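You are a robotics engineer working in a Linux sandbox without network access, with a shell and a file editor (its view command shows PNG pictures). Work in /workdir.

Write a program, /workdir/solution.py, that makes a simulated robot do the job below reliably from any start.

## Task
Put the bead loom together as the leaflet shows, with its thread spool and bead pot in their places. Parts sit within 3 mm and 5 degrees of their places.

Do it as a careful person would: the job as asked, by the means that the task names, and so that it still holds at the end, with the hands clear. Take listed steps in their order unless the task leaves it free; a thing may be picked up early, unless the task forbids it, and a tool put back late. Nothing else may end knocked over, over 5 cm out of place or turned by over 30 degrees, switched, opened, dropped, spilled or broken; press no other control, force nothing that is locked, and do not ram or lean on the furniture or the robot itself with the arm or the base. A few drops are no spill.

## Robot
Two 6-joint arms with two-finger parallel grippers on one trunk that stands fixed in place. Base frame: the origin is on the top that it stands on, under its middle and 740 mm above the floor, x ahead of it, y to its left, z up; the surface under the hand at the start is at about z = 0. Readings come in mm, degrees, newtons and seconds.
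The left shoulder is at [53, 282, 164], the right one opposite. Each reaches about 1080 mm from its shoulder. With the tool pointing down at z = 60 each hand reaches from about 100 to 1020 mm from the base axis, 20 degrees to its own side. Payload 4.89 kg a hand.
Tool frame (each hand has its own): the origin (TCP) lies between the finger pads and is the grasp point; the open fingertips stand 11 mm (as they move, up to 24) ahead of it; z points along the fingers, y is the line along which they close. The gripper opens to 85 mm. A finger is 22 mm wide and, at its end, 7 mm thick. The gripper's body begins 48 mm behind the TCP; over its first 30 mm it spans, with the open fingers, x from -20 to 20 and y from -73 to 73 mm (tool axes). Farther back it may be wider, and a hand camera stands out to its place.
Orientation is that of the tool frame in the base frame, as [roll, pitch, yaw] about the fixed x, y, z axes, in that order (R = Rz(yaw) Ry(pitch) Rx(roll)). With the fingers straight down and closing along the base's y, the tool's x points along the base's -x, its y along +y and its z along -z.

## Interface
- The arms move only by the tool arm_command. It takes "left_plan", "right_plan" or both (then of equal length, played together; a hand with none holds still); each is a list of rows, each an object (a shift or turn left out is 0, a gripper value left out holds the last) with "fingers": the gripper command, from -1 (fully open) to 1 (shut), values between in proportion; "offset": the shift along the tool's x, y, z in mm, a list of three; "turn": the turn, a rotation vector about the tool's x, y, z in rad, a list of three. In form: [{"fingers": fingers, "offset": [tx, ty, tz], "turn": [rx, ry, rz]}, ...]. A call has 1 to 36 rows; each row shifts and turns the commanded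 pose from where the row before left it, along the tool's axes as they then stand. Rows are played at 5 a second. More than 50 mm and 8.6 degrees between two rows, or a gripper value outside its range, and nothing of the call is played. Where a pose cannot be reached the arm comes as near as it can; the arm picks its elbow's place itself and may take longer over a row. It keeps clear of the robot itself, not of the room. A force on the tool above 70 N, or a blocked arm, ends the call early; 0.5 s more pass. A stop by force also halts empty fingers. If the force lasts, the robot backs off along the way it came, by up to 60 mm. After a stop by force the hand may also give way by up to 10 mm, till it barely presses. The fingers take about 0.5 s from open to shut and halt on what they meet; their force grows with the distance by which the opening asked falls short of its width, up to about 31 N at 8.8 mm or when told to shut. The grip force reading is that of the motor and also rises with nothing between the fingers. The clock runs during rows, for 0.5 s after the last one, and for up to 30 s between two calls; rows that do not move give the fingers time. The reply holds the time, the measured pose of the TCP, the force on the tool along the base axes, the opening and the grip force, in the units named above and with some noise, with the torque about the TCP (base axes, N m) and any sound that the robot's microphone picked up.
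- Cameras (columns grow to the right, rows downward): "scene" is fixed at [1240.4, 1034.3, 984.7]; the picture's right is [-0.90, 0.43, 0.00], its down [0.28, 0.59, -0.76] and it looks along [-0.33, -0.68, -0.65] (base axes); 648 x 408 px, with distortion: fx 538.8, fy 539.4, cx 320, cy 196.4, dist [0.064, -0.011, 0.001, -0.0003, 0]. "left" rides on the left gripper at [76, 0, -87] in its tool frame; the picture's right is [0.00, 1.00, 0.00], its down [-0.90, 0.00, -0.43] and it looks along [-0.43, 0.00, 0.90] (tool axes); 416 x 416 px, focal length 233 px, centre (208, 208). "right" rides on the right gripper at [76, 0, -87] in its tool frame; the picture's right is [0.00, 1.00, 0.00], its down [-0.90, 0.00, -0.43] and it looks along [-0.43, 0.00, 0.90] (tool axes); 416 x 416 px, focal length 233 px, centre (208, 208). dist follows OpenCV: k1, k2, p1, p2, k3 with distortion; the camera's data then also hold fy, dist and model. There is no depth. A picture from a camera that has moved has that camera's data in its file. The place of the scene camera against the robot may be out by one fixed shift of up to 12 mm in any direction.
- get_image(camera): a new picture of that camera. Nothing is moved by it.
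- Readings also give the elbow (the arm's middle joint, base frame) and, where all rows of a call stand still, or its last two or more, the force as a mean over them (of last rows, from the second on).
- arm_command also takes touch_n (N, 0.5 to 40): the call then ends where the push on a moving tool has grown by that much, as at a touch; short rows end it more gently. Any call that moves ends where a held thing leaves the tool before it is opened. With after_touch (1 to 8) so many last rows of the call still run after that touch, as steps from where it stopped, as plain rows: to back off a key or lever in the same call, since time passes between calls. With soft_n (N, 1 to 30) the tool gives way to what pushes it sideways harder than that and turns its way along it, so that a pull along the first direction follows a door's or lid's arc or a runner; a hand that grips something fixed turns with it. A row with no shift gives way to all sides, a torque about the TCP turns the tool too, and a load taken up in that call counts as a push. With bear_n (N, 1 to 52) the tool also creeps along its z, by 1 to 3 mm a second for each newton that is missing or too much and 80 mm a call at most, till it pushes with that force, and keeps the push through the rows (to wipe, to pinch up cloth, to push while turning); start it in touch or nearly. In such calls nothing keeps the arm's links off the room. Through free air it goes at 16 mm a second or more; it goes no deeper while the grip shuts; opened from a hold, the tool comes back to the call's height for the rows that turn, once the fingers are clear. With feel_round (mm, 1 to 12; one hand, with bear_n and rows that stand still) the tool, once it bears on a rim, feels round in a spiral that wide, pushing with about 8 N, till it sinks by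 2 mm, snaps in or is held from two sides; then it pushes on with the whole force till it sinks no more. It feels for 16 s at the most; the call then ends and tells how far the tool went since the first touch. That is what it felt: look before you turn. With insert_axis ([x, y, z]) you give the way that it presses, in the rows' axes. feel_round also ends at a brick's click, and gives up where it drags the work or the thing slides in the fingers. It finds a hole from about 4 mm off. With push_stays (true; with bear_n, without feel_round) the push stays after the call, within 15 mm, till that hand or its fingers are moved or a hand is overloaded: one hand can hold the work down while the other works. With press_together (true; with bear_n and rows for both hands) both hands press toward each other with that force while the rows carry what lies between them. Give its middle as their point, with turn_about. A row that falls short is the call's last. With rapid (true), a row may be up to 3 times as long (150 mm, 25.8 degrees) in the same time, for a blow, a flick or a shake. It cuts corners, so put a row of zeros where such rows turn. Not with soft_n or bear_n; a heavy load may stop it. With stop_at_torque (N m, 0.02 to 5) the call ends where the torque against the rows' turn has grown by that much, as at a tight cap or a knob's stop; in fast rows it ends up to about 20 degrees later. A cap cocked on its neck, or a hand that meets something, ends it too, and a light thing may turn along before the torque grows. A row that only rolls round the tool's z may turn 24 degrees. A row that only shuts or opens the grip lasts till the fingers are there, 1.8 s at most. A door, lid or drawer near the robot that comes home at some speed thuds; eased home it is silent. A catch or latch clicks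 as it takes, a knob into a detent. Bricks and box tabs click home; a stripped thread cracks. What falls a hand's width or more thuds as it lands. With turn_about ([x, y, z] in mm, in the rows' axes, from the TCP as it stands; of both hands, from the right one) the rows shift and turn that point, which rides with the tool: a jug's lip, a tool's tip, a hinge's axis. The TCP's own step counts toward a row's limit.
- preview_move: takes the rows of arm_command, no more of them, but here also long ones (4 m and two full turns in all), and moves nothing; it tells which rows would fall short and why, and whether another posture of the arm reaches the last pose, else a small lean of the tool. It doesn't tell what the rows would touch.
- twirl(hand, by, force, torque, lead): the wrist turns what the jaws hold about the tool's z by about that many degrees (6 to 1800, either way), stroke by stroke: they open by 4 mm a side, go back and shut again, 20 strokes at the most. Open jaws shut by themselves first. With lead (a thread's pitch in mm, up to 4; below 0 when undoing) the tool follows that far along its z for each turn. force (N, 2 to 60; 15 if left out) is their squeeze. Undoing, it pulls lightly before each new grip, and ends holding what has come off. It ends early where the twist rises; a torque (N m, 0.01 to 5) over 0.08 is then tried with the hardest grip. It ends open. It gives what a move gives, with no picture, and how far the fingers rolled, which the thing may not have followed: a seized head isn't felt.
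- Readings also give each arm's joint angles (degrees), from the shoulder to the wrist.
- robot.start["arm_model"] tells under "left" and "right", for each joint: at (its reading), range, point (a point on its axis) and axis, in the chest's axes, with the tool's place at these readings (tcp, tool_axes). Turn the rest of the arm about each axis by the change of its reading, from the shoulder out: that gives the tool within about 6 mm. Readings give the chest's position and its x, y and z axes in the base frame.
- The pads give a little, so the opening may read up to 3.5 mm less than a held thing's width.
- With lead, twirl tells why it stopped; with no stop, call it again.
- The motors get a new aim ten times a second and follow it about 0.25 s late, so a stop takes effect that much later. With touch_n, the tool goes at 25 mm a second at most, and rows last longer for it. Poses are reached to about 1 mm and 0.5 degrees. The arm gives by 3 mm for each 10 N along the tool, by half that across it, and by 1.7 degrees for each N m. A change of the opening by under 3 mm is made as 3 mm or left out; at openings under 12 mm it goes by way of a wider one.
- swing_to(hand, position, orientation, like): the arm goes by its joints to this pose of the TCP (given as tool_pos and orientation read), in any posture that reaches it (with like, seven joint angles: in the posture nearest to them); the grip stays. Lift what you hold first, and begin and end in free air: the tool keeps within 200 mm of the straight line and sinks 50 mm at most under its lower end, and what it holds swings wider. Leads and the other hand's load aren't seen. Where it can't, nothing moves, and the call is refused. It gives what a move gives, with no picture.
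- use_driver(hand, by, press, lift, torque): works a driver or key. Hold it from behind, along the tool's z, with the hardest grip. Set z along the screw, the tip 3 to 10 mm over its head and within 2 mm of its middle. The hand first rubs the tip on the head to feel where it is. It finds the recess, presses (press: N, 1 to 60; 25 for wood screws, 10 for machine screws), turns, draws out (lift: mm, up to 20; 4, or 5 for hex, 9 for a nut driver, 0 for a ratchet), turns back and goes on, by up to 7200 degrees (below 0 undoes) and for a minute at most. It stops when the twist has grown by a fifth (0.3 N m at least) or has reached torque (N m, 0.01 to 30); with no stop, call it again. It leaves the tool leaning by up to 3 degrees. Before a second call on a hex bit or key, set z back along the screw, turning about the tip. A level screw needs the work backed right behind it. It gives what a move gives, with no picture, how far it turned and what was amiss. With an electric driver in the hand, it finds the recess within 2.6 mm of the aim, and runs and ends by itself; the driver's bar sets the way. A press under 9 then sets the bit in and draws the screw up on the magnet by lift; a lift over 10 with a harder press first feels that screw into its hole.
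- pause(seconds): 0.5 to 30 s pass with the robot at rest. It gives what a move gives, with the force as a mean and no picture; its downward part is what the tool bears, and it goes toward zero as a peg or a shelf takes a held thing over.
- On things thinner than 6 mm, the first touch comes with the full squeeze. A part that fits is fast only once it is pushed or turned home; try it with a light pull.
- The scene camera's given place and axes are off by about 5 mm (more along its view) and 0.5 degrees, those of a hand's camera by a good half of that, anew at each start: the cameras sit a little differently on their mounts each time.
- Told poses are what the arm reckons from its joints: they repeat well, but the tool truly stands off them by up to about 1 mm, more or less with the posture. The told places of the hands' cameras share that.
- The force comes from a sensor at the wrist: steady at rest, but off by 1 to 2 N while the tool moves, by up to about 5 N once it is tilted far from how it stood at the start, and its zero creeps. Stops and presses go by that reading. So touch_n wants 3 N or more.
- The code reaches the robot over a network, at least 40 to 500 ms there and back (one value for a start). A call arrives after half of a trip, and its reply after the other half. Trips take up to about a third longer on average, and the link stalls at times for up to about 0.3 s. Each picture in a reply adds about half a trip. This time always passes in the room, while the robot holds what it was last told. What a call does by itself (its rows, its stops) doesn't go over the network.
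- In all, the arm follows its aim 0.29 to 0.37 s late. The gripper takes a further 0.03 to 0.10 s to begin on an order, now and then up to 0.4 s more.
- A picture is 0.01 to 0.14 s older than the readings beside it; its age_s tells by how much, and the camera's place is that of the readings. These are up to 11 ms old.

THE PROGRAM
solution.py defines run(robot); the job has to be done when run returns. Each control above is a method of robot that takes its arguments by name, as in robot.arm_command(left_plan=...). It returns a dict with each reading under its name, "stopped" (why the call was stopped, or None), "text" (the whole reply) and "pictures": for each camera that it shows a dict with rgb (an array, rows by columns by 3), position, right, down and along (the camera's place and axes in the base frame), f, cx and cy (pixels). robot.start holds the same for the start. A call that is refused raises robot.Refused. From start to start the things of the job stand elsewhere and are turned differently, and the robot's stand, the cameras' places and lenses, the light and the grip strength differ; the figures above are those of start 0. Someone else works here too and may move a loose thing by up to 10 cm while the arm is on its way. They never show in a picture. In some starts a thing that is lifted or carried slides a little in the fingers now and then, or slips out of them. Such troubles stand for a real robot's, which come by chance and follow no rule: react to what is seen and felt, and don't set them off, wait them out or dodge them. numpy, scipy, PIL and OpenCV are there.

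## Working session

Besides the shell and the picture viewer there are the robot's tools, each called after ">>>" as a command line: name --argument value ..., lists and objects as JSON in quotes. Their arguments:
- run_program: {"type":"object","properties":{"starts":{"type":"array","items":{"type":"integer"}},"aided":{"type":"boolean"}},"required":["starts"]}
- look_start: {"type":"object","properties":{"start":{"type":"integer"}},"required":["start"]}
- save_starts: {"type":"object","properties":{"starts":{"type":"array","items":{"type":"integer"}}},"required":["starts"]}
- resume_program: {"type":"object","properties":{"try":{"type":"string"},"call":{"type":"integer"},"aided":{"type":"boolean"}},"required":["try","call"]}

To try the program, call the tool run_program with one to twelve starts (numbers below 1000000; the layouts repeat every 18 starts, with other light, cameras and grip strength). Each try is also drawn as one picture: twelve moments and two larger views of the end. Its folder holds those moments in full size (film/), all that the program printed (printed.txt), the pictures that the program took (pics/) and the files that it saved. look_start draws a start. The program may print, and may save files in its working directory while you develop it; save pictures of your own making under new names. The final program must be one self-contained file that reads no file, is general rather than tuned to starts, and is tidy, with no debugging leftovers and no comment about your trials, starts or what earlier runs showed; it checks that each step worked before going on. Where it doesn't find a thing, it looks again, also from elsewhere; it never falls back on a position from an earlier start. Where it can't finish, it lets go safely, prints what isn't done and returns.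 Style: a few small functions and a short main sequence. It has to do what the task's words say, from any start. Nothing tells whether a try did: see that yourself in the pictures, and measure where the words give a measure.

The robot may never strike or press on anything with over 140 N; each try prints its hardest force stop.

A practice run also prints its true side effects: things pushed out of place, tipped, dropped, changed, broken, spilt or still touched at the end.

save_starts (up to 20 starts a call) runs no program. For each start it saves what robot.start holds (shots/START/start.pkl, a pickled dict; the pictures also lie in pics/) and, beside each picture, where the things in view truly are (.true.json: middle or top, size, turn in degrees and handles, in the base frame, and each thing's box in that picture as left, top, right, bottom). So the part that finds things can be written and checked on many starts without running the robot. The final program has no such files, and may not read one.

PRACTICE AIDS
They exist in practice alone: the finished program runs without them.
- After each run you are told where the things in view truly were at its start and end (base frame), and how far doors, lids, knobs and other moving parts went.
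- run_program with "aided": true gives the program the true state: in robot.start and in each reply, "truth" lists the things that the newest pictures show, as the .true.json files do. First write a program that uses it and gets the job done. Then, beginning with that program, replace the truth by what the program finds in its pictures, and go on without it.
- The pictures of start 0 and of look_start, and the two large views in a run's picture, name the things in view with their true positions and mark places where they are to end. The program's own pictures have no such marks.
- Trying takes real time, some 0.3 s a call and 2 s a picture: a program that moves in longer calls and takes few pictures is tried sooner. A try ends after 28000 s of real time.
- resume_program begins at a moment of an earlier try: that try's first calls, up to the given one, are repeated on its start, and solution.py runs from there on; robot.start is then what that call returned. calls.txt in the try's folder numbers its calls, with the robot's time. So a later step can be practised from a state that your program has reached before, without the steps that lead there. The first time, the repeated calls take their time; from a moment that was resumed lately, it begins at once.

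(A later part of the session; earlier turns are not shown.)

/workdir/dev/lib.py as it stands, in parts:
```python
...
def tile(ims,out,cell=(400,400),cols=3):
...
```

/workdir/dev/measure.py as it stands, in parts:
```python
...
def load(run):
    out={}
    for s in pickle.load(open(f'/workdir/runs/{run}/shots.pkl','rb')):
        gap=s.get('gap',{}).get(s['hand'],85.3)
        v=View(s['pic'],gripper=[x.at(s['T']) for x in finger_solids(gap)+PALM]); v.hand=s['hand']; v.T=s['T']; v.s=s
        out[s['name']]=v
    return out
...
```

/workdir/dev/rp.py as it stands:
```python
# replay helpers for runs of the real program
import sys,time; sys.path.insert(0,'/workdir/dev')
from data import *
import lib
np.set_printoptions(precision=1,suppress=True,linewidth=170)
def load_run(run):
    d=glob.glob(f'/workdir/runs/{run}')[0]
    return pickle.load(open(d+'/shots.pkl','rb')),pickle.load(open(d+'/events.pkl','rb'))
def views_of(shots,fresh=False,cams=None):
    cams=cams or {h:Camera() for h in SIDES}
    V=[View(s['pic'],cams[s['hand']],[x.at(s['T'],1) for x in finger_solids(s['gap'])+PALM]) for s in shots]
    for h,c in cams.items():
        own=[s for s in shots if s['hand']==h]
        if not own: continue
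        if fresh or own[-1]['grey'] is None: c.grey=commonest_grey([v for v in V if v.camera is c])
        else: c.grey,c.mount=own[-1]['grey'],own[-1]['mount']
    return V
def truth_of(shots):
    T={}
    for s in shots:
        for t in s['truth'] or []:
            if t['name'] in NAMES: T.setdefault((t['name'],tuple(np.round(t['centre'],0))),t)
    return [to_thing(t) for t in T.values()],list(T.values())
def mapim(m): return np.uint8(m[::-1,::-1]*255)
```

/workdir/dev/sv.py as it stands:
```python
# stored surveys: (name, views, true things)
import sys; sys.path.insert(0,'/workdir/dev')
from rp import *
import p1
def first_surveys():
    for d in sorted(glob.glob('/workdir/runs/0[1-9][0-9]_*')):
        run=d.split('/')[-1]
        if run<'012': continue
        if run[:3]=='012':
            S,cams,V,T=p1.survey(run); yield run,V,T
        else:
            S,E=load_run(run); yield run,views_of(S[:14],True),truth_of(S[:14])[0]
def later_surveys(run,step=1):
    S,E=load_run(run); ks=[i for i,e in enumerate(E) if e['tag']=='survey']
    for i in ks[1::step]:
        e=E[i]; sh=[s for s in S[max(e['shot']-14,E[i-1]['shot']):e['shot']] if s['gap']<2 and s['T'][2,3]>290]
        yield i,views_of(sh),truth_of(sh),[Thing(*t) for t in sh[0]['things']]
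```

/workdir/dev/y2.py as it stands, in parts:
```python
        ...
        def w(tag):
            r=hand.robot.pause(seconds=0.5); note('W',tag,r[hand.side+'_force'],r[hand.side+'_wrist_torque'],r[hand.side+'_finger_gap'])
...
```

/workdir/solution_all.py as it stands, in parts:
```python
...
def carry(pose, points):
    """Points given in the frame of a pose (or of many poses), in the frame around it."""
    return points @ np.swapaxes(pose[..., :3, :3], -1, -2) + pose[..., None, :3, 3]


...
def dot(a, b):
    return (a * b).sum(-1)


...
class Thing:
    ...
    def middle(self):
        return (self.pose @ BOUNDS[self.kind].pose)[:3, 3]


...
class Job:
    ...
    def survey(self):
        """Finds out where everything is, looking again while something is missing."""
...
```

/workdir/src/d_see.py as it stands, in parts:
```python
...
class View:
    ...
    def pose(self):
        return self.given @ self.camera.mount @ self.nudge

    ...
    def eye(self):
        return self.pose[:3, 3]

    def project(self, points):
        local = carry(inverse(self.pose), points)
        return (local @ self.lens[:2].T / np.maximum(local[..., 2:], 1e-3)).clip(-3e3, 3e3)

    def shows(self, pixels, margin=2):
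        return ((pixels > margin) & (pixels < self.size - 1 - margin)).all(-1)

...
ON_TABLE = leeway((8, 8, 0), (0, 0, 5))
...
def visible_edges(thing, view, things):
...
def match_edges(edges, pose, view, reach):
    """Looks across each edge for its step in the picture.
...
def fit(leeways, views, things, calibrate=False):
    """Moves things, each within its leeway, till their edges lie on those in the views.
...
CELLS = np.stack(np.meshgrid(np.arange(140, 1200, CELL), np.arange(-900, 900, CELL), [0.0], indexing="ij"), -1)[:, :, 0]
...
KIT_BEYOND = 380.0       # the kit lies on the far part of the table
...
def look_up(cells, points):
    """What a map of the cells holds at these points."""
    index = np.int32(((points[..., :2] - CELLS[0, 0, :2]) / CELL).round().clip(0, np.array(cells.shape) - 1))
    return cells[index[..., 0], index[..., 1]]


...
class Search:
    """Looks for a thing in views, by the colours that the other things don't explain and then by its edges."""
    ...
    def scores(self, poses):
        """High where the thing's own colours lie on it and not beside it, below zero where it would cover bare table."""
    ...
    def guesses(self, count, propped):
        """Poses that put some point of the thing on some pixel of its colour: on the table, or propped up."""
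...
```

```bash
cd /workdir; export OMP_NUM_THREADS=1; cat > /tmp/a.py <<'E'
import sys; sys.path.insert(0,'/workdir/dev')
from sv import *
lib.note=lambda *a:None
run='012_start62'; S,cams,V,T=p1.survey(run)
top,ground,th=pickle.load(open(f'/tmp/room{run}.pkl','rb')); th=[Thing(*t) for t in th]
fit({t:ON_TABLE for t in th if t.kind in('base','rest','leaflet')},V,th,calibrate=True)
tr=[t for t in T if t.kind=='bar' and abs(t.middle[1]-481)<5][0]
area=ndimage.binary_erosion(top, iterations=4) & (CELLS[..., 0] > KIT_BEYOND)
se=Search(Thing('bar',np.eye(4)),V,th,area)
print('truth',se.scores(tr.pose[None]))
G=se.guesses(8000,False); G=G[look_up(area,G[:,:3,3])]; sc=se.scores(G); d=np.linalg.norm(G[:,:3,3]-tr.middle,axis=1)
o=np.argsort(-sc); print(len(G),'near',(d<30).sum(),'best near',np.sort(sc[d<30])[::-1][:4].round(2).tolist(),'ranks',np.flatnonzero(d[o]<30)[:4]); print([(G[i,:2,3].round().tolist(),round(float(sc[i]),2)) for i in o[:24:2]])
ims=[]
for v,vo,op in zip(V,se.votes,se.open):
    p=v.project(tr.middle[None])[0]
    if v.shows(p,10):
        x,y=np.int32(p); c=lambda a:a[max(y-45,0):y+45,max(x-45,0):x+45]
        ims+= [c(v.rgb[:,:,::-1]),c(np.uint8(np.dstack([vo[0].clip(0,1)*255,op*80,vo[1].clip(0,1)*255])))]
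tile(ims,'/workdir/v/a.png',(250,250),6)
S,E=load_run('019_start75')
for k in(100,113,126,141):
    v=views_of(S[k:k+1])[0]; T=[Thing(*t) for t in S[k]['things']]; b=min([t for t in T if t.kind=='bar'],key=lambda t:t.middle[2]); b.pose[2,3]=12
    fit({b:ON_TABLE},[v],T); e=visible_edges(b,v,T); P,g,off,w=match_edges(e,b.pose,v,3)
    side=(abs(e.directions[:,2])>.9); rad=(P-carry(b.pose,e.points*[0,0,1])); out=off*np.sign(dot(g,rad))/np.linalg.norm(g,axis=1)
    for nm,m in(('body',side&(abs(e.points[:,2])<34.6)),('axle',side&(abs(e.points[:,2])>34.6))): print(k,nm,m.sum(),np.percentile(out[m],[20,50,80]),w[m].mean().round(2),'px/mm',np.linalg.norm(g,axis=1).mean().round(1))
E
python3 /tmp/a.py
```

```text
truth [0.2]
7764 near 31 best near [0.11, 0.07, 0.05, 0.04] ranks [ 676 1582 1823 2122]
[([878.0, 634.0], 0.21), ([849.0, 632.0], 0.19), ([837.0, 632.0], 0.19), ([864.0, 603.0], 0.19), ([855.0, -115.0], 0.18), ([869.0, 633.0], 0.18), ([901.0, -118.0], 0.18), ([824.0, 627.0], 0.18), ([850.0, 631.0], 0.17), ([840.0, 611.0], 0.17), ([859.0, -76.0], 0.17), ([857.0, 598.0], 0.17)]
100 body 60 [-0.8 -0.2  1.3] 0.42 px/mm 1.4
100 axle 28 [-1.7 -1.3 -0.5] 0.83 px/mm 1.4
113 body 60 [-1.3 -0.4  0.4] 0.53 px/mm 1.4
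113 axle 32 [-2.1 -0.3 -0. ] 0.93 px/mm 1.4
126 body 60 [-1.2 -0.5  1.1] 0.21 px/mm 1.4
126 axle 32 [-0.8 -0.4 -0.1] 0.79 px/mm 1.4
141 body 60 [-1.3 -0.2  0.8] 0.47 px/mm 1.4
141 axle 28 [-1.8 -0.7 -0. ] 0.74 px/mm 1.4
```

View /workdir/v/a.png

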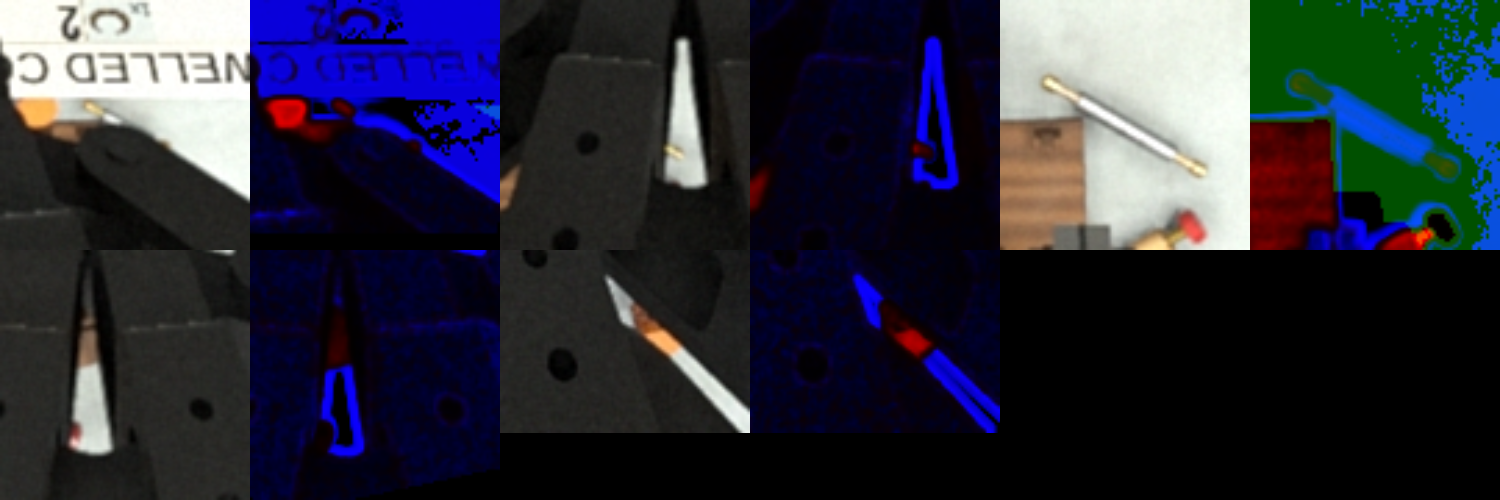

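```bash
cd /workdir && ls && ls src dev && wc -l src/*.py && cat dev/build.sh && cat dev/lg.py
```

```text
dev
log.txt
montage.py
pics
runs
shots
solution.py
solution_all.py
src
start0
v
dev:
b.sh
b1.py
b2.py
build.sh
c1.py
cover.py
data.py
dry.py
f1.py
f2.py
f3.py
f4.py
k0.py
k1.py
l1.py
lg.py
lib.py
measure.py
p1.py
p2.py
p3.py
p4.py
p5.py
p6.py
p7.py
p8.py
p9.py
pics.py
r1.py
r2.py
rect.py
rp.py
s1.py
sheet.py
sv.py
t1.py
x1.py
x2.py
x3.py
x4.py
x5.py
y1.py
y2.py
z.py

src:
a_geo.py
b_kit.py
c_arm.py
d_see.py
d_wroom.py
e_plan.py
e_shove.py
f_hand.py
g_job.py
  186 src/a_geo.py
  151 src/b_kit.py
   70 src/c_arm.py
  479 src/d_see.py
   85 src/d_wroom.py
  229 src/e_plan.py
  100 src/e_shove.py
  115 src/f_hand.py
  285 src/g_job.py
 1700 total
#!/bin/bash
# build.sh dev|final
cd /workdir
if [ "$1" = dev ]; then cat src/*.py dev/z.py > solution.py
else cat src/*.py | grep -v -E '^\s*(note|audit)\(' > solution.py; fi
python3 -c "import ast;ast.parse(open('/workdir/solution.py').read())"; wc -l solution.py
#!/usr/bin/env python3
# compact log view: lg.py run-glob [v]
import sys,re,glob
for d in sorted(glob.glob('/workdir/runs/'+sys.argv[1])):
    out=[]; L=open(d+'/log.txt').read().split('\n'); V=len(sys.argv)>2
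    for l in L:
        w=l.split()
        if 'PLAN' in l:
            l=re.sub(r'np.float64|array','',l); m=re.search(r"PLAN (\w+) \('(\w+)', \(([\d.]+)\)",l)
            out.append('\n%s %s'%(w[0],'%s %s %s'%(m[1],m[2][0],m[3]) if m else l[10:40])+('' if l.rstrip().endswith('[]') else ' +shove%d'%(l.count("('")-1)))
        elif 'AUDIT' in l:
            bad=[x for x in w[2:] if '!!' in x or (V and ':' in x and 'survey' not in l) or re.search(r't\d+',x) and ':' in x and int(re.search(r't(\d+)',x.split('/')[1])[1])>4]
            if 'MISSING' in l: bad.append(l[l.index('MISSING'):])
            if bad or 'survey' in l: out.append(('\n%s '%w[0] if 'survey' in l else '')+'[%s %s]'%(w[2] if w[2]!='before' else w[3],' '.join(bad)))
        elif 'first touch' in l[:18]: out.append('f'+w[-1])
        elif w[1:2]==['height']: out.append('h'+w[-1])
        elif 'SETBACK' in l or 'is_down' in l or 'Error' in l or w[1:2]==['END']: out.append('<'+re.sub(r'np.float\d+|\d{4,}(?=\))','',' '.join(w))+'>')
    s=' '.join(out); s=re.sub(r'f(\S+) h\1( |$)',r'h\1 ',s)
    print('=====',d.split('/')[-1],s.replace(' \n','\n') if V else s.replace(' \n',' | '))
```

```bash
cd /workdir && cat src/a_geo.py src/b_kit.py
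```

```text
"""Puts the bead loom together: side plates, then spool and bead pot, then rollers and warp bars.

Things are found by fitting their known shapes to the pictures. Every grip is chosen so that the
arm clears the room both where it takes a part and where it sets it down.
Lengths are in mm, angles in degrees, poses are 4 x 4 matrices in the robot's base frame.
"""
from contextlib import suppress
from dataclasses import dataclass, field, replace
from functools import cached_property, lru_cache
from itertools import product
from operator import itemgetter

import cv2
import numpy as np
from scipy import ndimage, sparse
from scipy.sparse.csgraph import dijkstra
from scipy.spatial.transform import Rotation


# ---------------------------------------------------------------- poses

UP = np.array([0.0, 0.0, 1.0])


def shift(x=0.0, y=0.0, z=0.0):
    pose = np.eye(4)
    pose[:3, 3] = x, y, z
    return pose


def turn(axes, *angles):
    """A turn about the fixed axes named, in that order."""
    pose = np.eye(4)
    pose[:3, :3] = Rotation.from_euler(axes, angles, degrees=True).as_matrix()
    return pose


def inverse(pose):
    return np.linalg.inv(pose)


def carry(pose, points):
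    """Points given in the frame of a pose (or of many poses), in the frame around it."""
    return points @ np.swapaxes(pose[..., :3, :3], -1, -2) + pose[..., None, :3, 3]


def unit(vectors):
    return vectors / np.maximum(np.linalg.norm(vectors, axis=-1, keepdims=True), 1e-9)


def dot(a, b):
    return (a * b).sum(-1)


def radial(angle):
    """Level unit vectors at these angles (rad)."""
    return np.stack([np.cos(angle), np.sin(angle), np.zeros_like(angle)], -1)


def step_pose(steps):
    """The pose for each step: a shift and a rotation vector (rad), six numbers in all."""
    poses = np.tile(np.eye(4), steps.shape[:-1] + (1, 1))
    poses[..., :3, :3] = Rotation.from_rotvec(steps[..., 3:].reshape(-1, 3)).as_matrix().reshape(steps.shape[:-1] + (3, 3))
    poses[..., :3, 3] = steps[..., :3]
    return poses


def step_between(start, end):
    """The shift and rotation vector (rad) that lead from one pose to another, in the first one's axes."""
    relative = inverse(start) @ end
    return np.r_[relative[:3, 3], Rotation.from_matrix(relative[:3, :3]).as_rotvec()]


def moved(pose, by):
    """A pose shifted along the base axes."""
    return shift(*by) @ pose


def grounded(pose):
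    """A pose stood upright on the table."""
    return shift(*pose[:2, 3]) @ turn("z", np.degrees(np.arctan2(pose[1, 0], pose[0, 0])))


# ---------------------------------------------------------------- shapes

BOX_CORNERS = np.array(list(product((-1, 1), repeat=3)))
DRUM_CORNERS = np.vstack([radial(np.arange(16) * np.pi / 8) + side * UP for side in (-1, 1)])


@dataclass
class Solid:
    """A box, or a cylinder about its own z, of one colour."""
    colour: str
    pose: np.ndarray
    half: np.ndarray
    round: bool = False

    def distance(self, points):
        """How far points lie outside it; below zero inside."""
        away = np.abs((points - self.pose[:3, 3]) @ self.pose[:3, :3])
        if self.round:
            away = np.stack([np.hypot(away[:, 0], away[:, 1]), away[:, 2]], 1)
        away = away - self.half[-away.shape[1]:]
        return np.linalg.norm(np.maximum(away, 0), axis=1) + np.minimum(away.max(1), 0)

    def hit(self, eye, rays):
        """How far each ray runs to it (inf if it misses), and along which axis the face it meets lies."""
        eye, rays = (eye - self.pose[:3, 3]) @ self.pose[:3, :3], rays @ self.pose[:3, :3] + 1e-9
        middle, spread = -eye / rays, self.half / np.abs(rays)
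        if self.round:
            flat = (rays[:, :2] ** 2).sum(1)
            nearest = -(rays[:, :2] @ eye[:2]) / flat
            square = nearest ** 2 - (eye[:2] @ eye[:2] - self.half[0] ** 2) / flat
            middle[:, :2] = nearest[:, None]
            spread[:, :2] = np.where(square > 0, np.sqrt(np.abs(square)), -1)[:, None]
        enter, leave = (middle - spread).max(1), (middle + spread).min(1)
        return np.where((enter < leave) & (enter > 0), enter, np.inf), (middle - spread).argmax(1)

    def edges(self, eye, spacing):
        """Points on its edges and on its outline as seen from eye, and the edge's direction at each."""
        points, directions, lines = [], [], []
        if self.round:
            radius = self.half[0]
            count = int(np.clip(2 * np.pi * radius / spacing, 12, 60))
            rim = radial(np.linspace(0, 2 * np.pi, count, endpoint=False))
            points += [radius * rim + side * self.half * UP for side in (-1, 1)]
            directions += [np.cross(UP, rim)] * 2
            x, y, _ = (eye - self.pose[:3, 3]) @ self.pose[:3, :3]
            grazing = np.arccos(min(1, radius / np.hypot(x, y)))
            lines = [(radius * radial(np.arctan2(y, x) + side * grazing), 2) for side in (-1, 1)]
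        else:
            for axis, a, b in product(range(3), (-1, 1), (-1, 1)):
                lines.append((np.roll([0, a, b], axis) * self.half, axis))
        for middle, axis in lines:
            count = int(np.clip(2 * self.half[axis] / spacing, 1, 40))
            along = np.eye(3)[axis]
            points.append(middle + np.outer((2 * np.arange(count) + 1) / count - 1, along * self.half))
            directions.append(np.tile(along, (count, 1)))
        return carry(self.pose, np.vstack(points)), np.vstack(directions) @ self.pose[:3, :3].T

    def corners(self):
        """Points whose hull is its shape."""
        return carry(self.pose, (DRUM_CORNERS if self.round else BOX_CORNERS) * self.half)

    def balls(self):
        """Balls that fill it: their centres, with the radius as a fourth column."""
        radius = self.half.min()
        ticks = [np.linspace(-free, free, int(np.ceil(free / radius - 0.1)) + 1) for free in self.half - radius]
        centres = carry(self.pose, np.stack(np.meshgrid(*ticks), -1).reshape(-1, 3))
        return np.c_[centres, np.full(len(centres), radius)]

    def at(self, pose, grown=0.0):
        return Solid(self.colour, pose @ self.pose, self.half + grown, self.round)


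def box(colour, xs, ys, zs):
    ends = np.sort(np.array([xs, ys, zs], float), axis=1)
    return Solid(colour, shift(*ends.mean(1)), np.diff(ends)[:, 0] / 2)


def drum(colour, diameter, zs, x=0.0):
    return Solid(colour, shift(x, 0, np.mean(zs)), np.array([diameter, diameter, np.ptp(zs)]) / 2, True)


def slab(colour, xs, start, end, thickness):
    """A box that slants from one point to another, each given by its y and z."""
    (y0, z0), (y1, z1) = start, end
    pose = shift(np.mean(xs), (y0 + y1) / 2, (z0 + z1) / 2) @ turn("x", np.degrees(np.arctan2(z1 - z0, y1 - y0)))
    return Solid(colour, pose, np.array([np.ptp(xs), np.hypot(y1 - y0, z1 - z0), thickness]) / 2)


def corners_of(solids):
    return np.vstack([solid.corners() for solid in solids])


def bounding_box(solids):
    points = corners_of(solids)
    return box("", *np.stack([points.min(0), points.max(0)], 1))


def cast(solids, eye, points):
    """For the line of sight through each point: how far it runs, the solid it meets and which face."""
    rays = unit(points - eye)
    runs, faces = np.array([solid.hit(eye, rays) for solid in solids]).transpose(1, 0, 2)
    first, each = runs.argmin(0), np.arange(len(rays))
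    return runs[first, each], np.where(np.isfinite(runs.min(0)), first, -1), faces[first, each]


# ---------------------------------------------------------------- the kit

BASE_TOP, SLOT_X, SLOT_Y, SLOT_FLOOR = 20.0, 112.0, 42.0, 8.0
PEG_X, PEG_TOP, WELL_X, WELL_FLOOR = -36.0, 52.0, 36.0, 12.0
RACK_X, RACK_FLOOR = (-69, -23, 23, 69), 5.0
LOW_NOTCH, HIGH_NOTCH = (-14.0, 44.0), (16.5, 71.5)      # middle and floor, from a plate's foot


def rod(body, diameter, axle, cap, cap_diameter):
    ends = [solid for side in (-1, 1) for solid in (drum("brass", axle, (side * 34.6, side * 50)),
                                                    drum(cap, cap_diameter, (side * 50, side * 58.4)))]
    return [drum(body, diameter, (-34.6, 34.6))] + ends


def comb(*teeth):
    return [box("teal", (left, right), (-6, 6), (0, top)) for left, right, top in teeth]


def cradle(x, width):
    """The two forks on which the rest takes a rod."""
    spans = [(-width / 2, width / 2, 18), (-width / 2 - 4.5, -width / 2, 24), (width / 2, width / 2 + 4.5, 24)]
    return [box("walnut", (x + left, x + right), (y - 3.5, y + 3.5), (6, top)) for left, right, top in spans for y in (-42, 42)]


SHAPES = {
    "base": [box("wood", (-155, 155), (-64, 64), (0, BASE_TOP)), drum("brass", 5, (BASE_TOP, PEG_TOP), PEG_X),
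             drum("well", 41.7, (BASE_TOP - 1, BASE_TOP + 0.01), WELL_X)]
            + [box("slot", (x - 30.4, x + 30.4), (y - 6.4, y + 6.4), (BASE_TOP - 1, BASE_TOP + 0.01))
               for x in (-SLOT_X, SLOT_X) for y in (-SLOT_Y, SLOT_Y)],
    "plate": comb((-30, -18.7, 55), (-18.7, -9.2, 44), (-9.2, 4, 55), (4, 12.8, 82), (12.8, 20.4, 71.5), (20.4, 30, 82)),
    "roller": rod("wood", 22, 8, "red", 23),
    "bar": rod("steel", 12, 6, "brass", 10),
    "spool": [drum("purple", 31.5, (3, 35)), drum("white", 32, (0, 3)), drum("white", 32, (35, 38))],
    "pot": [drum("orange", 40, (27, 35)), drum("glass", 38, (0, 27))],
    "stand": [box("walnut", (-92, 92), (-42, 42), (0, 15))],
    "rest": [box("walnut", (-94, 94), (-50, 50), (0, 6))] + cradle(-69.5, 9.5) + cradle(-18, 9.5) + cradle(30, 7.5) + cradle(72, 7.5),
    "leaflet": [slab("card", (-210, 210), (-96.5, 0), (55, 265), 3), box("card", (-210, 210), (-96.5, 96.5), (0, 3))]
               + [slab("unknown", (x - 2, x + 2), (70, -9), (-10, 160), 40) for x in (-126, 126)],
}
BOUNDS = {kind: bounding_box(solids) for kind, solids in SHAPES.items()}
RODS = ("roller", "bar")
STOCK = {"base": 1, "leaflet": 2, "rest": 1, "stand": 1, "plate": 4, "spool": 1, "pot": 1, "roller": 2, "bar": 2}


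@dataclass(eq=False)
class Thing:
    kind: str
    pose: np.ndarray
    parts: list = field(default_factory=list)      # things that are sought together with it, posed in its frame

    def solids(self):
        solids = SHAPES[self.kind] + [solid for part in self.parts for solid in part.solids()]
        return [solid.at(self.pose) for solid in solids]

    @property
    def middle(self):
        return (self.pose @ BOUNDS[self.kind].pose)[:3, 3]


def mismatch(kind, pose, other):
    """How many mm and degrees lie between two poses of a thing, leaving aside turns that don't show."""
    away = np.linalg.norm(Thing(kind, pose).middle - Thing(kind, other).middle)
    cosines = np.diag(pose[:3, :3].T @ other[:3, :3])
    cosine = {"pot": cosines[2], "stand": abs(cosines[0])}.get(kind, (cosines.sum() - 1) / 2)
    if kind in RODS + ("spool",):
        cosine = abs(cosines[2])
    return away, np.degrees(np.arccos(np.clip(cosine, -1, 1)))


def nudged(kind, poses, steps):
    """Poses of a thing after steps along and about the base axes, taken at its middle."""
    middles = poses @ BOUNDS[kind].pose[:, 3]
    motions = step_pose(steps)
    motions[..., :3, 3] += middles[..., :3] - (motions[..., :3, :3] @ middles[..., :3, None])[..., 0]
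    return motions @ poses


def resting(kind, *attitudes):
    """Poses of a thing that lies on the table, turned in these ways."""
    return np.array([shift(0, 0, -corners_of(Thing(kind, pose).solids())[:, 2].min()) @ pose for pose in attitudes])


ATTITUDES = {kind: np.eye(4)[None] for kind in SHAPES} | {
    "plate": resting("plate", np.eye(4), turn("x", 90), turn("x", -90), turn("y", 90), turn("y", -90)),
    "roller": resting("roller", turn("x", 90)), "bar": resting("bar", turn("x", 90)),
    "spool": resting("spool", np.eye(4), turn("x", 90)),
    "pot": resting("pot", np.eye(4), turn("x", 90), turn("x", 180))}


def slot_pose(end, side):
    """A plate's place in the base's frame: tall side towards the middle."""
    return shift(end * SLOT_X, side * SLOT_Y, SLOT_FLOOR) @ turn("z", 90 + 90 * end)


def notch_pose(end, notch, axle):
    """A rod's place in the base's frame: across the two plates at one end."""
    return shift(end * (SLOT_X - notch[0]), 0, SLOT_FLOOR + notch[1] + axle / 2) @ turn("x", 90)


PLACES = {      # in the leaflet's order
    "plate": [slot_pose(end, side) for end in (-1, 1) for side in (-1, 1)],
    "spool": [shift(PEG_X, 0, BASE_TOP)],
    "pot": [shift(WELL_X, 0, WELL_FLOOR)],
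    "roller": [notch_pose(end, LOW_NOTCH, 8) for end in (-1, 1)],
    "bar": [notch_pose(end, HIGH_NOTCH, 6) for end in (-1, 1)],
}
RACK = [shift(x, 0, RACK_FLOOR) @ turn("z", angle) for angle in (90, -90) for x in RACK_X]
SEATS = {"base": PLACES, "stand": {"plate": RACK}}


def seats_in(holder, kind):
    return [holder.pose @ place for place in SEATS.get(holder.kind, {}).get(kind, [])]


def sits_at(part, seat):
    """Whether a part is in a seat. One that has not dropped in lies at least 7 mm off."""
    away, turned = mismatch(part.kind, part.pose, seat)
    return away < 4.5 and turned < 6


def seat_of(part, things):
    """The thing that a part sits in and its seat there, or None twice."""
    seats = ((holder, seat) for holder in things for seat in seats_in(holder, part.kind))
    return next(((holder, seat) for holder, seat in seats if sits_at(part, seat)), (None, None))


def distances(points, things, far):
    """How far points lie from the table and from these things; what is farther than far is not told apart."""
    flat = points.reshape(-1, 3)
    found = flat[:, 2].copy()
    for thing in things:
        bounds = BOUNDS[thing.kind].at(thing.pose)
        across = bounds.pose[:3, 1]
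        near = np.flatnonzero(np.abs(flat @ across - bounds.pose[:3, 3] @ across) < bounds.half[1] + far)
        near = near[bounds.distance(flat[near]) < np.minimum(found[near], far)]
        for solid in thing.solids() if len(near) else ():
            found[near] = np.minimum(found[near], solid.distance(flat[near]))
    return found.reshape(points.shape[:-1])


def laid_down(kind, pose, things):
    """The pose in which a rod comes to rest on what lies under it."""
    stations = np.concatenate([solid.pose[2, 3] + np.linspace(-1, 1, 15) * solid.half[2] for solid in SHAPES[kind]])
    radii = np.repeat([solid.half[0] for solid in SHAPES[kind]], 15)
    axis, depths, slopes = pose[:3, 2], np.arange(0, 120, 0.25), np.linspace(-0.4, 0.4, 161)
    plumb_lines = pose[:3, 3] + stations[:, None, None] * axis - depths[:, None] * UP
    gaps = depths[(distances(plumb_lines, things, 1) < 0).argmax(1)] - radii
    drops = (gaps - np.outer(slopes, stations)).min(1)
    return nudged(kind, pose, np.r_[-drops.max() * UP, slopes[drops.argmax()] * np.cross(UP, axis)])
```

```bash
cd /workdir && cat src/c_arm.py && sed -n 1,260p src/d_see.py
```

```text
# ---------------------------------------------------------------- the arms

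SIDES = {"left": np.array([1.0, -1.0, 1.0]), "right": np.ones(3)}     # the left arm mirrors the right
SHOULDER = np.array([60.0, -420.0, 164.0])
UPPER_ARM, FOREARM, SIDE_STEP, WRIST, HAND = 425.0, 392.0, 134.0, 100.0, 242.0
JOINT_LOW = np.array([-165, -90, 14, -60, 15, -168])
JOINT_HIGH = np.array([165, 107, 158, 267, 165, 168])
DOWN = turn("y", 180)


def joints_for(side, tools, leeway=0.0):
    """The six joint angles for each tool pose, elbow up; NaN where a pose is out of reach."""
    x, z, place = (tools[..., :3, column] * SIDES[side] for column in (0, 2, 3))
    centre = place - SHOULDER - HAND * z
    with np.errstate(invalid="ignore"):
        swing = (np.arctan2(centre[..., 1], centre[..., 0])
                 - np.arcsin(SIDE_STEP / np.hypot(centre[..., 0], centre[..., 1])))
        along, across = radial(swing), radial(swing + np.pi / 2)
        link = unit(np.cross(z, across))
        out, high = dot(centre - WRIST * link, along), (centre - WRIST * link)[..., 2]
        elbow = np.arccos((out ** 2 + high ** 2 - UPPER_ARM ** 2 - FOREARM ** 2) / (2 * UPPER_ARM * FOREARM))
        lift = np.arctan2(out, high) - np.arctan2(FOREARM * np.sin(elbow), UPPER_ARM + FOREARM * np.cos(elbow))
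        bend = lift + elbow + np.arctan2(link[..., 2], dot(link, along))
        roll = np.arctan2(dot(np.cross(x, link), z), -dot(link, x))
        joints = np.degrees(np.stack([swing, lift, elbow, bend, np.arccos(dot(z, across)), roll], -1))
    allowed = ((joints >= JOINT_LOW - leeway) & (joints <= JOINT_HIGH + leeway)).all(-1, keepdims=True)
    return np.where(allowed, joints, np.nan)


def arm_at(side, joints):
    """The tool poses for these joint angles, and the corners of the arm from shoulder to gripper."""
    swing, lift, elbow, bend, lean, roll = np.moveaxis(np.radians(joints), -1, 0)[..., None]
    along, across = radial(swing[..., 0]), radial(swing[..., 0] + np.pi / 2)
    upper = UPPER_ARM * (np.sin(lift) * along + np.cos(lift) * UP)
    lower = upper + FOREARM * (np.sin(lift + elbow) * along + np.cos(lift + elbow) * UP)
    link = np.cos(bend - lift - elbow) * along + np.sin(bend - lift - elbow) * UP
    z = np.cos(lean) * across - np.sin(lean) * np.cross(link, across)
    x = -np.cos(roll) * link - np.sin(roll) * np.cross(z, link)
    wrist = lower + SIDE_STEP * across
    centre = wrist + WRIST * link
    corners = np.stack([138 * across, upper + 138 * across, upper, lower - 15 * across, wrist + 10 * across,
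                        wrist - 20 * link, centre, centre - 20 * z, centre + 110 * z], -2)
    x, z, place = x * SIDES[side], z * SIDES[side], (centre + HAND * z + SHOULDER) * SIDES[side]
    tools = np.tile(np.eye(4), x.shape[:-1] + (1, 1))
    tools[..., :3, :] = np.stack([x, np.cross(z, x), z, place], -1)
    return tools, (corners + SHOULDER) * SIDES[side]


def tip_ahead(gap):
    """How far the fingertips stand ahead of the TCP at this opening."""
    return np.sqrt(57.5 ** 2 - (gap / 2 - 5.7) ** 2) - 33.0


def finger_solids(gap):
    """Pads and links of both fingers in the tool's frame."""
    y, z = gap / 2, tip_ahead(gap)
    crank = (np.interp(gap, (0, 45, 85), (55, 63, 64)), np.interp(gap, (0, 45, 85), (-62, -73, -85)))
    finger = [box("unknown", (-11, 11), (y, y + 7), (z - 38, z)),
              box("unknown", (-7, 7), (y + 7, y + 13), (z - 38, z - 6)),
              slab("unknown", (-13.5, 13.5), (y + 3, z - 42), (y + 31, z - 53), 12),
              slab("unknown", (-19, 19), (11, -80), (y + 9, z - 40), 12),
              slab("unknown", (-17.5, 17.5), (y + 23, z - 48), (crank[0] + 3, crank[1] - 3), 12)]
    return finger + [solid.at(turn("z", 180)) for solid in finger]


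PALM = [box("unknown", (-15, 15), (-22, 22), (-70, -48)), box("unknown", (-20, 20), (-43, 43), (-102, -66)),
        drum("unknown", 76, (-160, -102))]
CAMERA_HOUSINGS = [box("unknown", (62, 94), (-22, 22), (-115, -81)), box("unknown", (-57, -30), (-18, 18), (-120, -81))]


# ---------------------------------------------------------------- pictures

COLOURS = {      # red, green and blue, then how far hue and brightness may stray (as logarithms)
    "table": ((160, 160, 160), 0.035, 0.75), "card": ((172, 164, 155), 0.035, 0.9),
    "white": ((215, 207, 199), 0.08, 0.3), "steel": ((110, 110, 110), 0.06, 0.9),
    "wood": ((186, 144, 99), 0.1, 0.45), "well": ((167, 129, 90), 0.1, 0.5),
    "slot": ((104, 77, 51), 0.14, 0.55), "walnut": ((88, 64, 47), 0.13, 0.65),
    "teal": ((34, 92, 92), 0.45, 0.9), "red": ((145, 53, 50), 0.4, 0.8),
    "brass": ((150, 124, 68), 0.27, 0.9), "orange": ((222, 126, 64), 0.28, 0.55),
    "purple": ((70, 42, 90), 0.4, 0.8), "glass": ((98, 60, 47), 0.24, 0.6),
    "floor": ((140, 113, 91), 0.11, 0.9), "unknown": ((160, 160, 160), 1e-3, 1e-3)}
OPPONENT = np.array([[1, -1, 0], [0.5, 0.5, -1], [0.12, 0.12, 0.12]], np.float32)
GAMMA = 2.2


def hues_of(rgb):
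    """Two numbers that shade leaves unchanged, and the brightness."""
    return np.log(np.float32(rgb) + 8) @ np.float32([[1, 0, 1 / 3], [-1, 1, 1 / 3], [0, -1, 1 / 3]])


COLOUR_INDEX = {name: index for index, name in enumerate(COLOURS)}
COLOUR_HUES = hues_of([rgb for rgb, _, _ in COLOURS.values()])
COLOUR_SPANS = np.float32([(hue, hue, brightness) for _, hue, brightness in COLOURS.values()])


def likeness(hues, index):
    """From 0 to 1: how well the hues fit the colour, or the colours, with this index."""
    off = (hues - COLOUR_HUES[index]) / COLOUR_SPANS[index]
    return 1 / (1 + np.einsum("...i,...i", off, off) ** 2)


def commonest_grey(views):
    """The colour that most of the pale parts of these views have, which is the table's."""
    rgb = np.vstack([cv2.resize(view.rgb, (80, 80), interpolation=cv2.INTER_AREA).reshape(-1, 3) for view in views])
    rgb = rgb[(rgb.min(1) > 70) & (rgb.max(1) < 252)]
    hues = hues_of(rgb)[:, :2]
    alike = np.abs(hues[::50, None] - hues).max(2) < 0.015
    return np.median(rgb[alike[alike.sum(1).argmax()]], axis=0)


class Camera:
    """What has been learnt about a hand's camera: how it sits on its mount and how it renders the table."""

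    def __init__(self):
        self.mount, self.grey = np.eye(4), None


class View:
    """A picture, with the place that it was taken from and the parts of the gripper that it shows."""

    def __init__(self, picture, camera, gripper):
        self.camera, self.gripper = camera, gripper
        self.given = shift(*picture["position"])
        axes = np.stack([picture["right"], picture["down"], picture["along"]], 1)
        self.given[:3, :3] = Rotation.from_matrix(axes).as_matrix()
        self.nudge = np.eye(4)
        self.lens = np.array([[picture["f"], 0, picture["cx"] - 0.5], [0, picture["f"], picture["cy"] - 0.5], [0, 0, 1]])
        self.rgb = picture["rgb"]
        self.size = np.array(self.rgb.shape[1::-1])

    @cached_property
    def hues(self):
        rgb = self.rgb * (160 / self.camera.grey)
        rgb = np.where(self.rgb.min(2, keepdims=True) > 242, rgb.mean(2, keepdims=True), rgb)      # glare has no hue
        return hues_of(cv2.GaussianBlur(rgb, (0, 0), 0.7))

    @cached_property
    def bare(self):
        """From 0 to 1: how much each pixel looks like the table, which is grey and even."""
        brightness = self.hues[..., 2]
        variance = cv2.blur(brightness ** 2, (5, 5)) - cv2.blur(brightness, (5, 5)) ** 2
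        return self.likeness("table") / (1 + (variance / 0.07 ** 2) ** 2) * (self.rgb.max(2) < 248)

    @cached_property
    def tones(self):
        """The picture in linear light, where blur shifts no edge; a fourth layer sets card off from the table."""
        return np.dstack([np.float32(self.rgb / self.camera.grey) ** GAMMA @ OPPONENT.T, 0.3 * np.float32(self.likeness("card"))])

    @property
    def pose(self):
        return self.given @ self.camera.mount @ self.nudge

    @property
    def eye(self):
        return self.pose[:3, 3]

    def project(self, points):
        local = carry(inverse(self.pose), points)
        return (local @ self.lens[:2].T / np.maximum(local[..., 2:], 1e-3)).clip(-3e3, 3e3)

    def shows(self, pixels, margin=2):
        return ((pixels > margin) & (pixels < self.size - 1 - margin)).all(-1)

    def ground(self):
        """Where each pixel's line of sight meets the table's plane."""
        pixels = np.stack(np.meshgrid(*map(np.arange, self.size), [1]), -1)[:, :, 0]
        rays = np.float32(pixels) @ np.float32(self.pose[:3, :3] @ inverse(self.lens)).T
        return self.eye - rays * self.eye[2] / np.minimum(rays[..., 2:], -1e-3)

    def likeness(self, colour):
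        return likeness(self.hues, COLOUR_INDEX[colour])

    def unexplained(self, things):
        """Which pixels show neither the gripper nor one of these things."""
        expected = np.full(self.size[::-1], COLOUR_INDEX["unknown"], np.uint8)
        covered = np.zeros_like(expected)
        solids = [solid for thing in things for solid in thing.solids()]
        for solid in sorted(solids, key=lambda solid: solid.corners()[:, 2].max()) + self.gripper:
            corners = solid.corners()
            if carry(inverse(self.pose), corners)[:, 2].min() > 5:
                outline = cv2.convexHull(np.int32(self.project(corners).round()))
                image, value = (covered, 1) if solid.colour in ("card", "unknown") else (expected, COLOUR_INDEX[solid.colour])
                cv2.fillConvexPoly(image, outline, value)
                cv2.polylines(image, [outline], True, value, 3)
        return (likeness(self.hues, expected) < 0.3) & (covered == 0)


def sample(image, pixels):
    pixels = np.float32(pixels)
    return cv2.remap(image, pixels[..., 0], pixels[..., 1], cv2.INTER_CUBIC, borderMode=cv2.BORDER_REPLICATE)


# ---------------------------------------------------------------- fitting shapes by their edges

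def leeway(shifts, turns, frame=np.eye(4)):
    """How far a pose may be off, along and about a frame's axes: a matrix that turns six unit errors into a step."""
    return np.kron(np.eye(2), frame[:3, :3]) * np.r_[shifts, np.radians(turns)]


ON_TABLE = leeway((8, 8, 0), (0, 0, 5))
ARM_ERROR = leeway((0.5, 0.5, 0.5), (0.1, 0.1, 0.1))
MOUNT_ERROR = leeway((2.5, 2.5, 5), (0.3, 0.3, 0.3))


def in_seat(kind):
    """The leeway of a part that seems to be in a seat, where only a rod can be slanted."""
    return leeway((4, 4, 2), (4, 4, 4) if kind in RODS else (0, 0, 4))


def propped_up(kind):
    """The leeway of a part that lies on something. The pot's slant hardly shows, as its jar is clear."""
    return leeway((8, 8, 4), (0, 0, 5) if kind == "pot" else (4, 4, 5))


@dataclass
class Edges:
    """Points on a thing's edges that a view should show, and what should lie on their two sides."""
    points: np.ndarray       # in the thing's frame
    directions: np.ndarray
    contrast: np.ndarray     # the expected change of tone across the edge; zero where only the shading changes

    @property
    def trust(self):
        return np.where(self.contrast.any(1), 1, 0.4)


def in_line(thing, other, eye):
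    """Whether two things may overlap as seen from eye."""
    towards = np.array([each.middle - eye for each in (thing, other)])
    radii = np.array([np.linalg.norm(BOUNDS[each.kind].half) for each in (thing, other)])
    spans = np.arcsin(np.minimum(radii / np.linalg.norm(towards, axis=1), 1))
    return dot(*unit(towards)) > np.cos(spans.sum())


def visible_edges(thing, view, things):
    own, eye, focus = [solid for solid in thing.solids() if solid.colour != "glass"], view.eye, view.lens[0, 0]
    others = [other for other in things if other is not thing and in_line(thing, other, eye)]
    solids = own + [solid for other in others for solid in other.solids()] + view.gripper
    spacing = 3 * np.linalg.norm(thing.middle - eye) / focus
    points, directions = map(np.vstack, zip(*[solid.edges(eye, spacing) for solid in own if solid.colour != "unknown"]))
    keep = view.shows(view.project(points), 6) & (np.linalg.norm(np.cross(directions, unit(points - eye)), axis=1) > 0.25)
    if keep.any():
        keep[keep] = cast(solids, eye, points[keep])[0] > np.linalg.norm(points[keep] - eye, axis=1) - 0.4
    if not keep.any():
        return None
    points, directions = points[keep], directions[keep]
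    across = unit(np.cross(points - eye, directions)) * np.linalg.norm(points - eye, axis=1, keepdims=True) / focus
    beside = points + np.array([-2.2, -0.6, 0.6, 2.2])[:, None, None] * across
    _, met, faces = (found.reshape(4, -1) for found in cast(solids, eye, beside.reshape(-1, 3)))
    colours = [solid.colour for solid in solids] + ["table"]
    names = np.array(colours)[met]
    tones = np.array([np.r_[OPPONENT @ COLOURS[name][0], 60 * (name == "card")] for name in colours])[met]
    clean = (names[0] == names[1]) & (names[2] == names[3]) & (names != "unknown").all(0)
    crease = (faces[0] == faces[1]) & (faces[1] != faces[2]) & (faces[2] == faces[3])
    keep = clean & ((names[1] != names[2]) | crease)
    contrast = tones[2] - tones[1]
    contrast[np.linalg.norm(contrast, axis=1) < 25] = 0
    if keep.any():
        return Edges(carry(inverse(thing.pose), points[keep]), directions[keep] @ thing.pose[:3, :3], contrast[keep])


def match_edges(edges, pose, view, reach):
    """Looks across each edge for its step in the picture.

    Gives the points, the way across in pixels per mm, how far off the step lies in pixels, and its weight.
    """
    points, directions = carry(pose, edges.points), edges.directions @ pose[:3, :3].T
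    pixels = view.project(points)
    slopes = np.stack([view.project(points + 0.1 * axis) - pixels for axis in np.eye(3)], -1) / 0.1
    along = unit(np.einsum("nij,nj->ni", slopes, directions))
    normal = along[:, ::-1] * [-1, 1]
    offsets = np.arange(-reach - 1, reach + 1.01, 0.5)
    lines = pixels[:, None] + offsets[:, None] * normal[:, None]
    profile = sum(sample(view.tones, lines + side * along[:, None]) for side in (-1, 0, 1)) / 3
    gain = 160 / GAMMA / np.clip(profile[..., 2].mean(1) / 0.36, 0.03, None) ** (1 - 1 / GAMMA)
    change, offsets = (profile[:, 2:] - profile[:, :-2]) * gain[:, None, None], offsets[1:-1]
    known = edges.contrast.any(1)
    strength = np.where(known[:, None], dot(change, unit(edges.contrast)[:, None]), np.linalg.norm(change[..., :3], axis=2))
    before, here, after = strength[:, :-2], strength[:, 1:-1], strength[:, 2:]
    peaks = np.where((here >= before) & (here > after), np.maximum(here, 0), 0)
    best = np.arange(len(points)), (peaks * np.exp(-0.7 * (offsets[1:-1] / reach) ** 2)).argmax(1)
    bulge = np.maximum(2 * here[best] - before[best] - after[best], 1e-6)
    off = offsets[1:-1][best[1]] + np.clip(0.25 * (after[best] - before[best]) / bulge, -0.25, 0.25)
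    weight = np.clip((peaks[best] - 2) / 8, 0, 1) * edges.trust * view.shows(pixels)
    return points, np.einsum("nij,ni->nj", slopes, normal), off, weight


def motion_terms(points, pull, frame):
    """How a small step of a frame, in its own axes, moves points along pull."""
    axes = frame[:3, :3]
    return np.hstack([pull @ axes, np.cross(points - frame[:3, 3], pull) @ axes])


def fit(leeways, views, things, calibrate=False):
    """Moves things, each within its leeway, till their edges lie on those in the views.

    Tells for each what share of its edges was found. With calibrate, the cameras' mounts are corrected too.
    """
    cameras = {view.camera: MOUNT_ERROR for view in views if calibrate}
    free = {**leeways, **{view: ARM_ERROR for view in views}, **cameras}
    columns = {key: slice(6 * index, 6 * index + 6) for index, key in enumerate(free)}
    total = np.zeros(6 * len(free))
    for view in views:
        view.nudge = np.eye(4)
    widest = max([5] + [BOUNDS[thing.kind].half.max() / 15 for thing in leeways])
    for stage, reach in enumerate(np.geomspace(widest, 2.5, 6).tolist() + [2.5] * 2):
        if stage in (0, 4):
            edges = {(thing, view): visible_edges(thing, view, things) for thing in leeways for view in views}
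        normal, right = np.eye(len(total)), -total
        tally = {thing: np.array([0.0, 4.0]) for thing in leeways}
        for (thing, view), seen in edges.items():
            if seen is None:
                continue
            points, pull, off, weight = match_edges(seen, thing.pose, view, reach)
            tally[thing] += weight @ (np.abs(off) < 1.3), seen.trust.sum()
            terms = np.zeros((len(points), len(total)))
            terms[:, columns[thing]] = motion_terms(points, pull, shift(*thing.middle)) @ free[thing]
            for key in (view, view.camera) if calibrate else (view,):
                terms[:, columns[key]] = -motion_terms(points, pull, view.pose) @ free[key]
            weight = weight / (1 + (off / (0.3 * reach)) ** 2)
            normal += terms.T * weight @ terms
            right += terms.T * weight @ off
        change = np.linalg.solve(normal, right)
        total += change
        for thing in leeways:
            thing.pose = nudged(thing.kind, thing.pose, free[thing] @ change[columns[thing]])
        for view in views:
            view.nudge = view.nudge @ step_pose(ARM_ERROR @ change[columns[view]])
```

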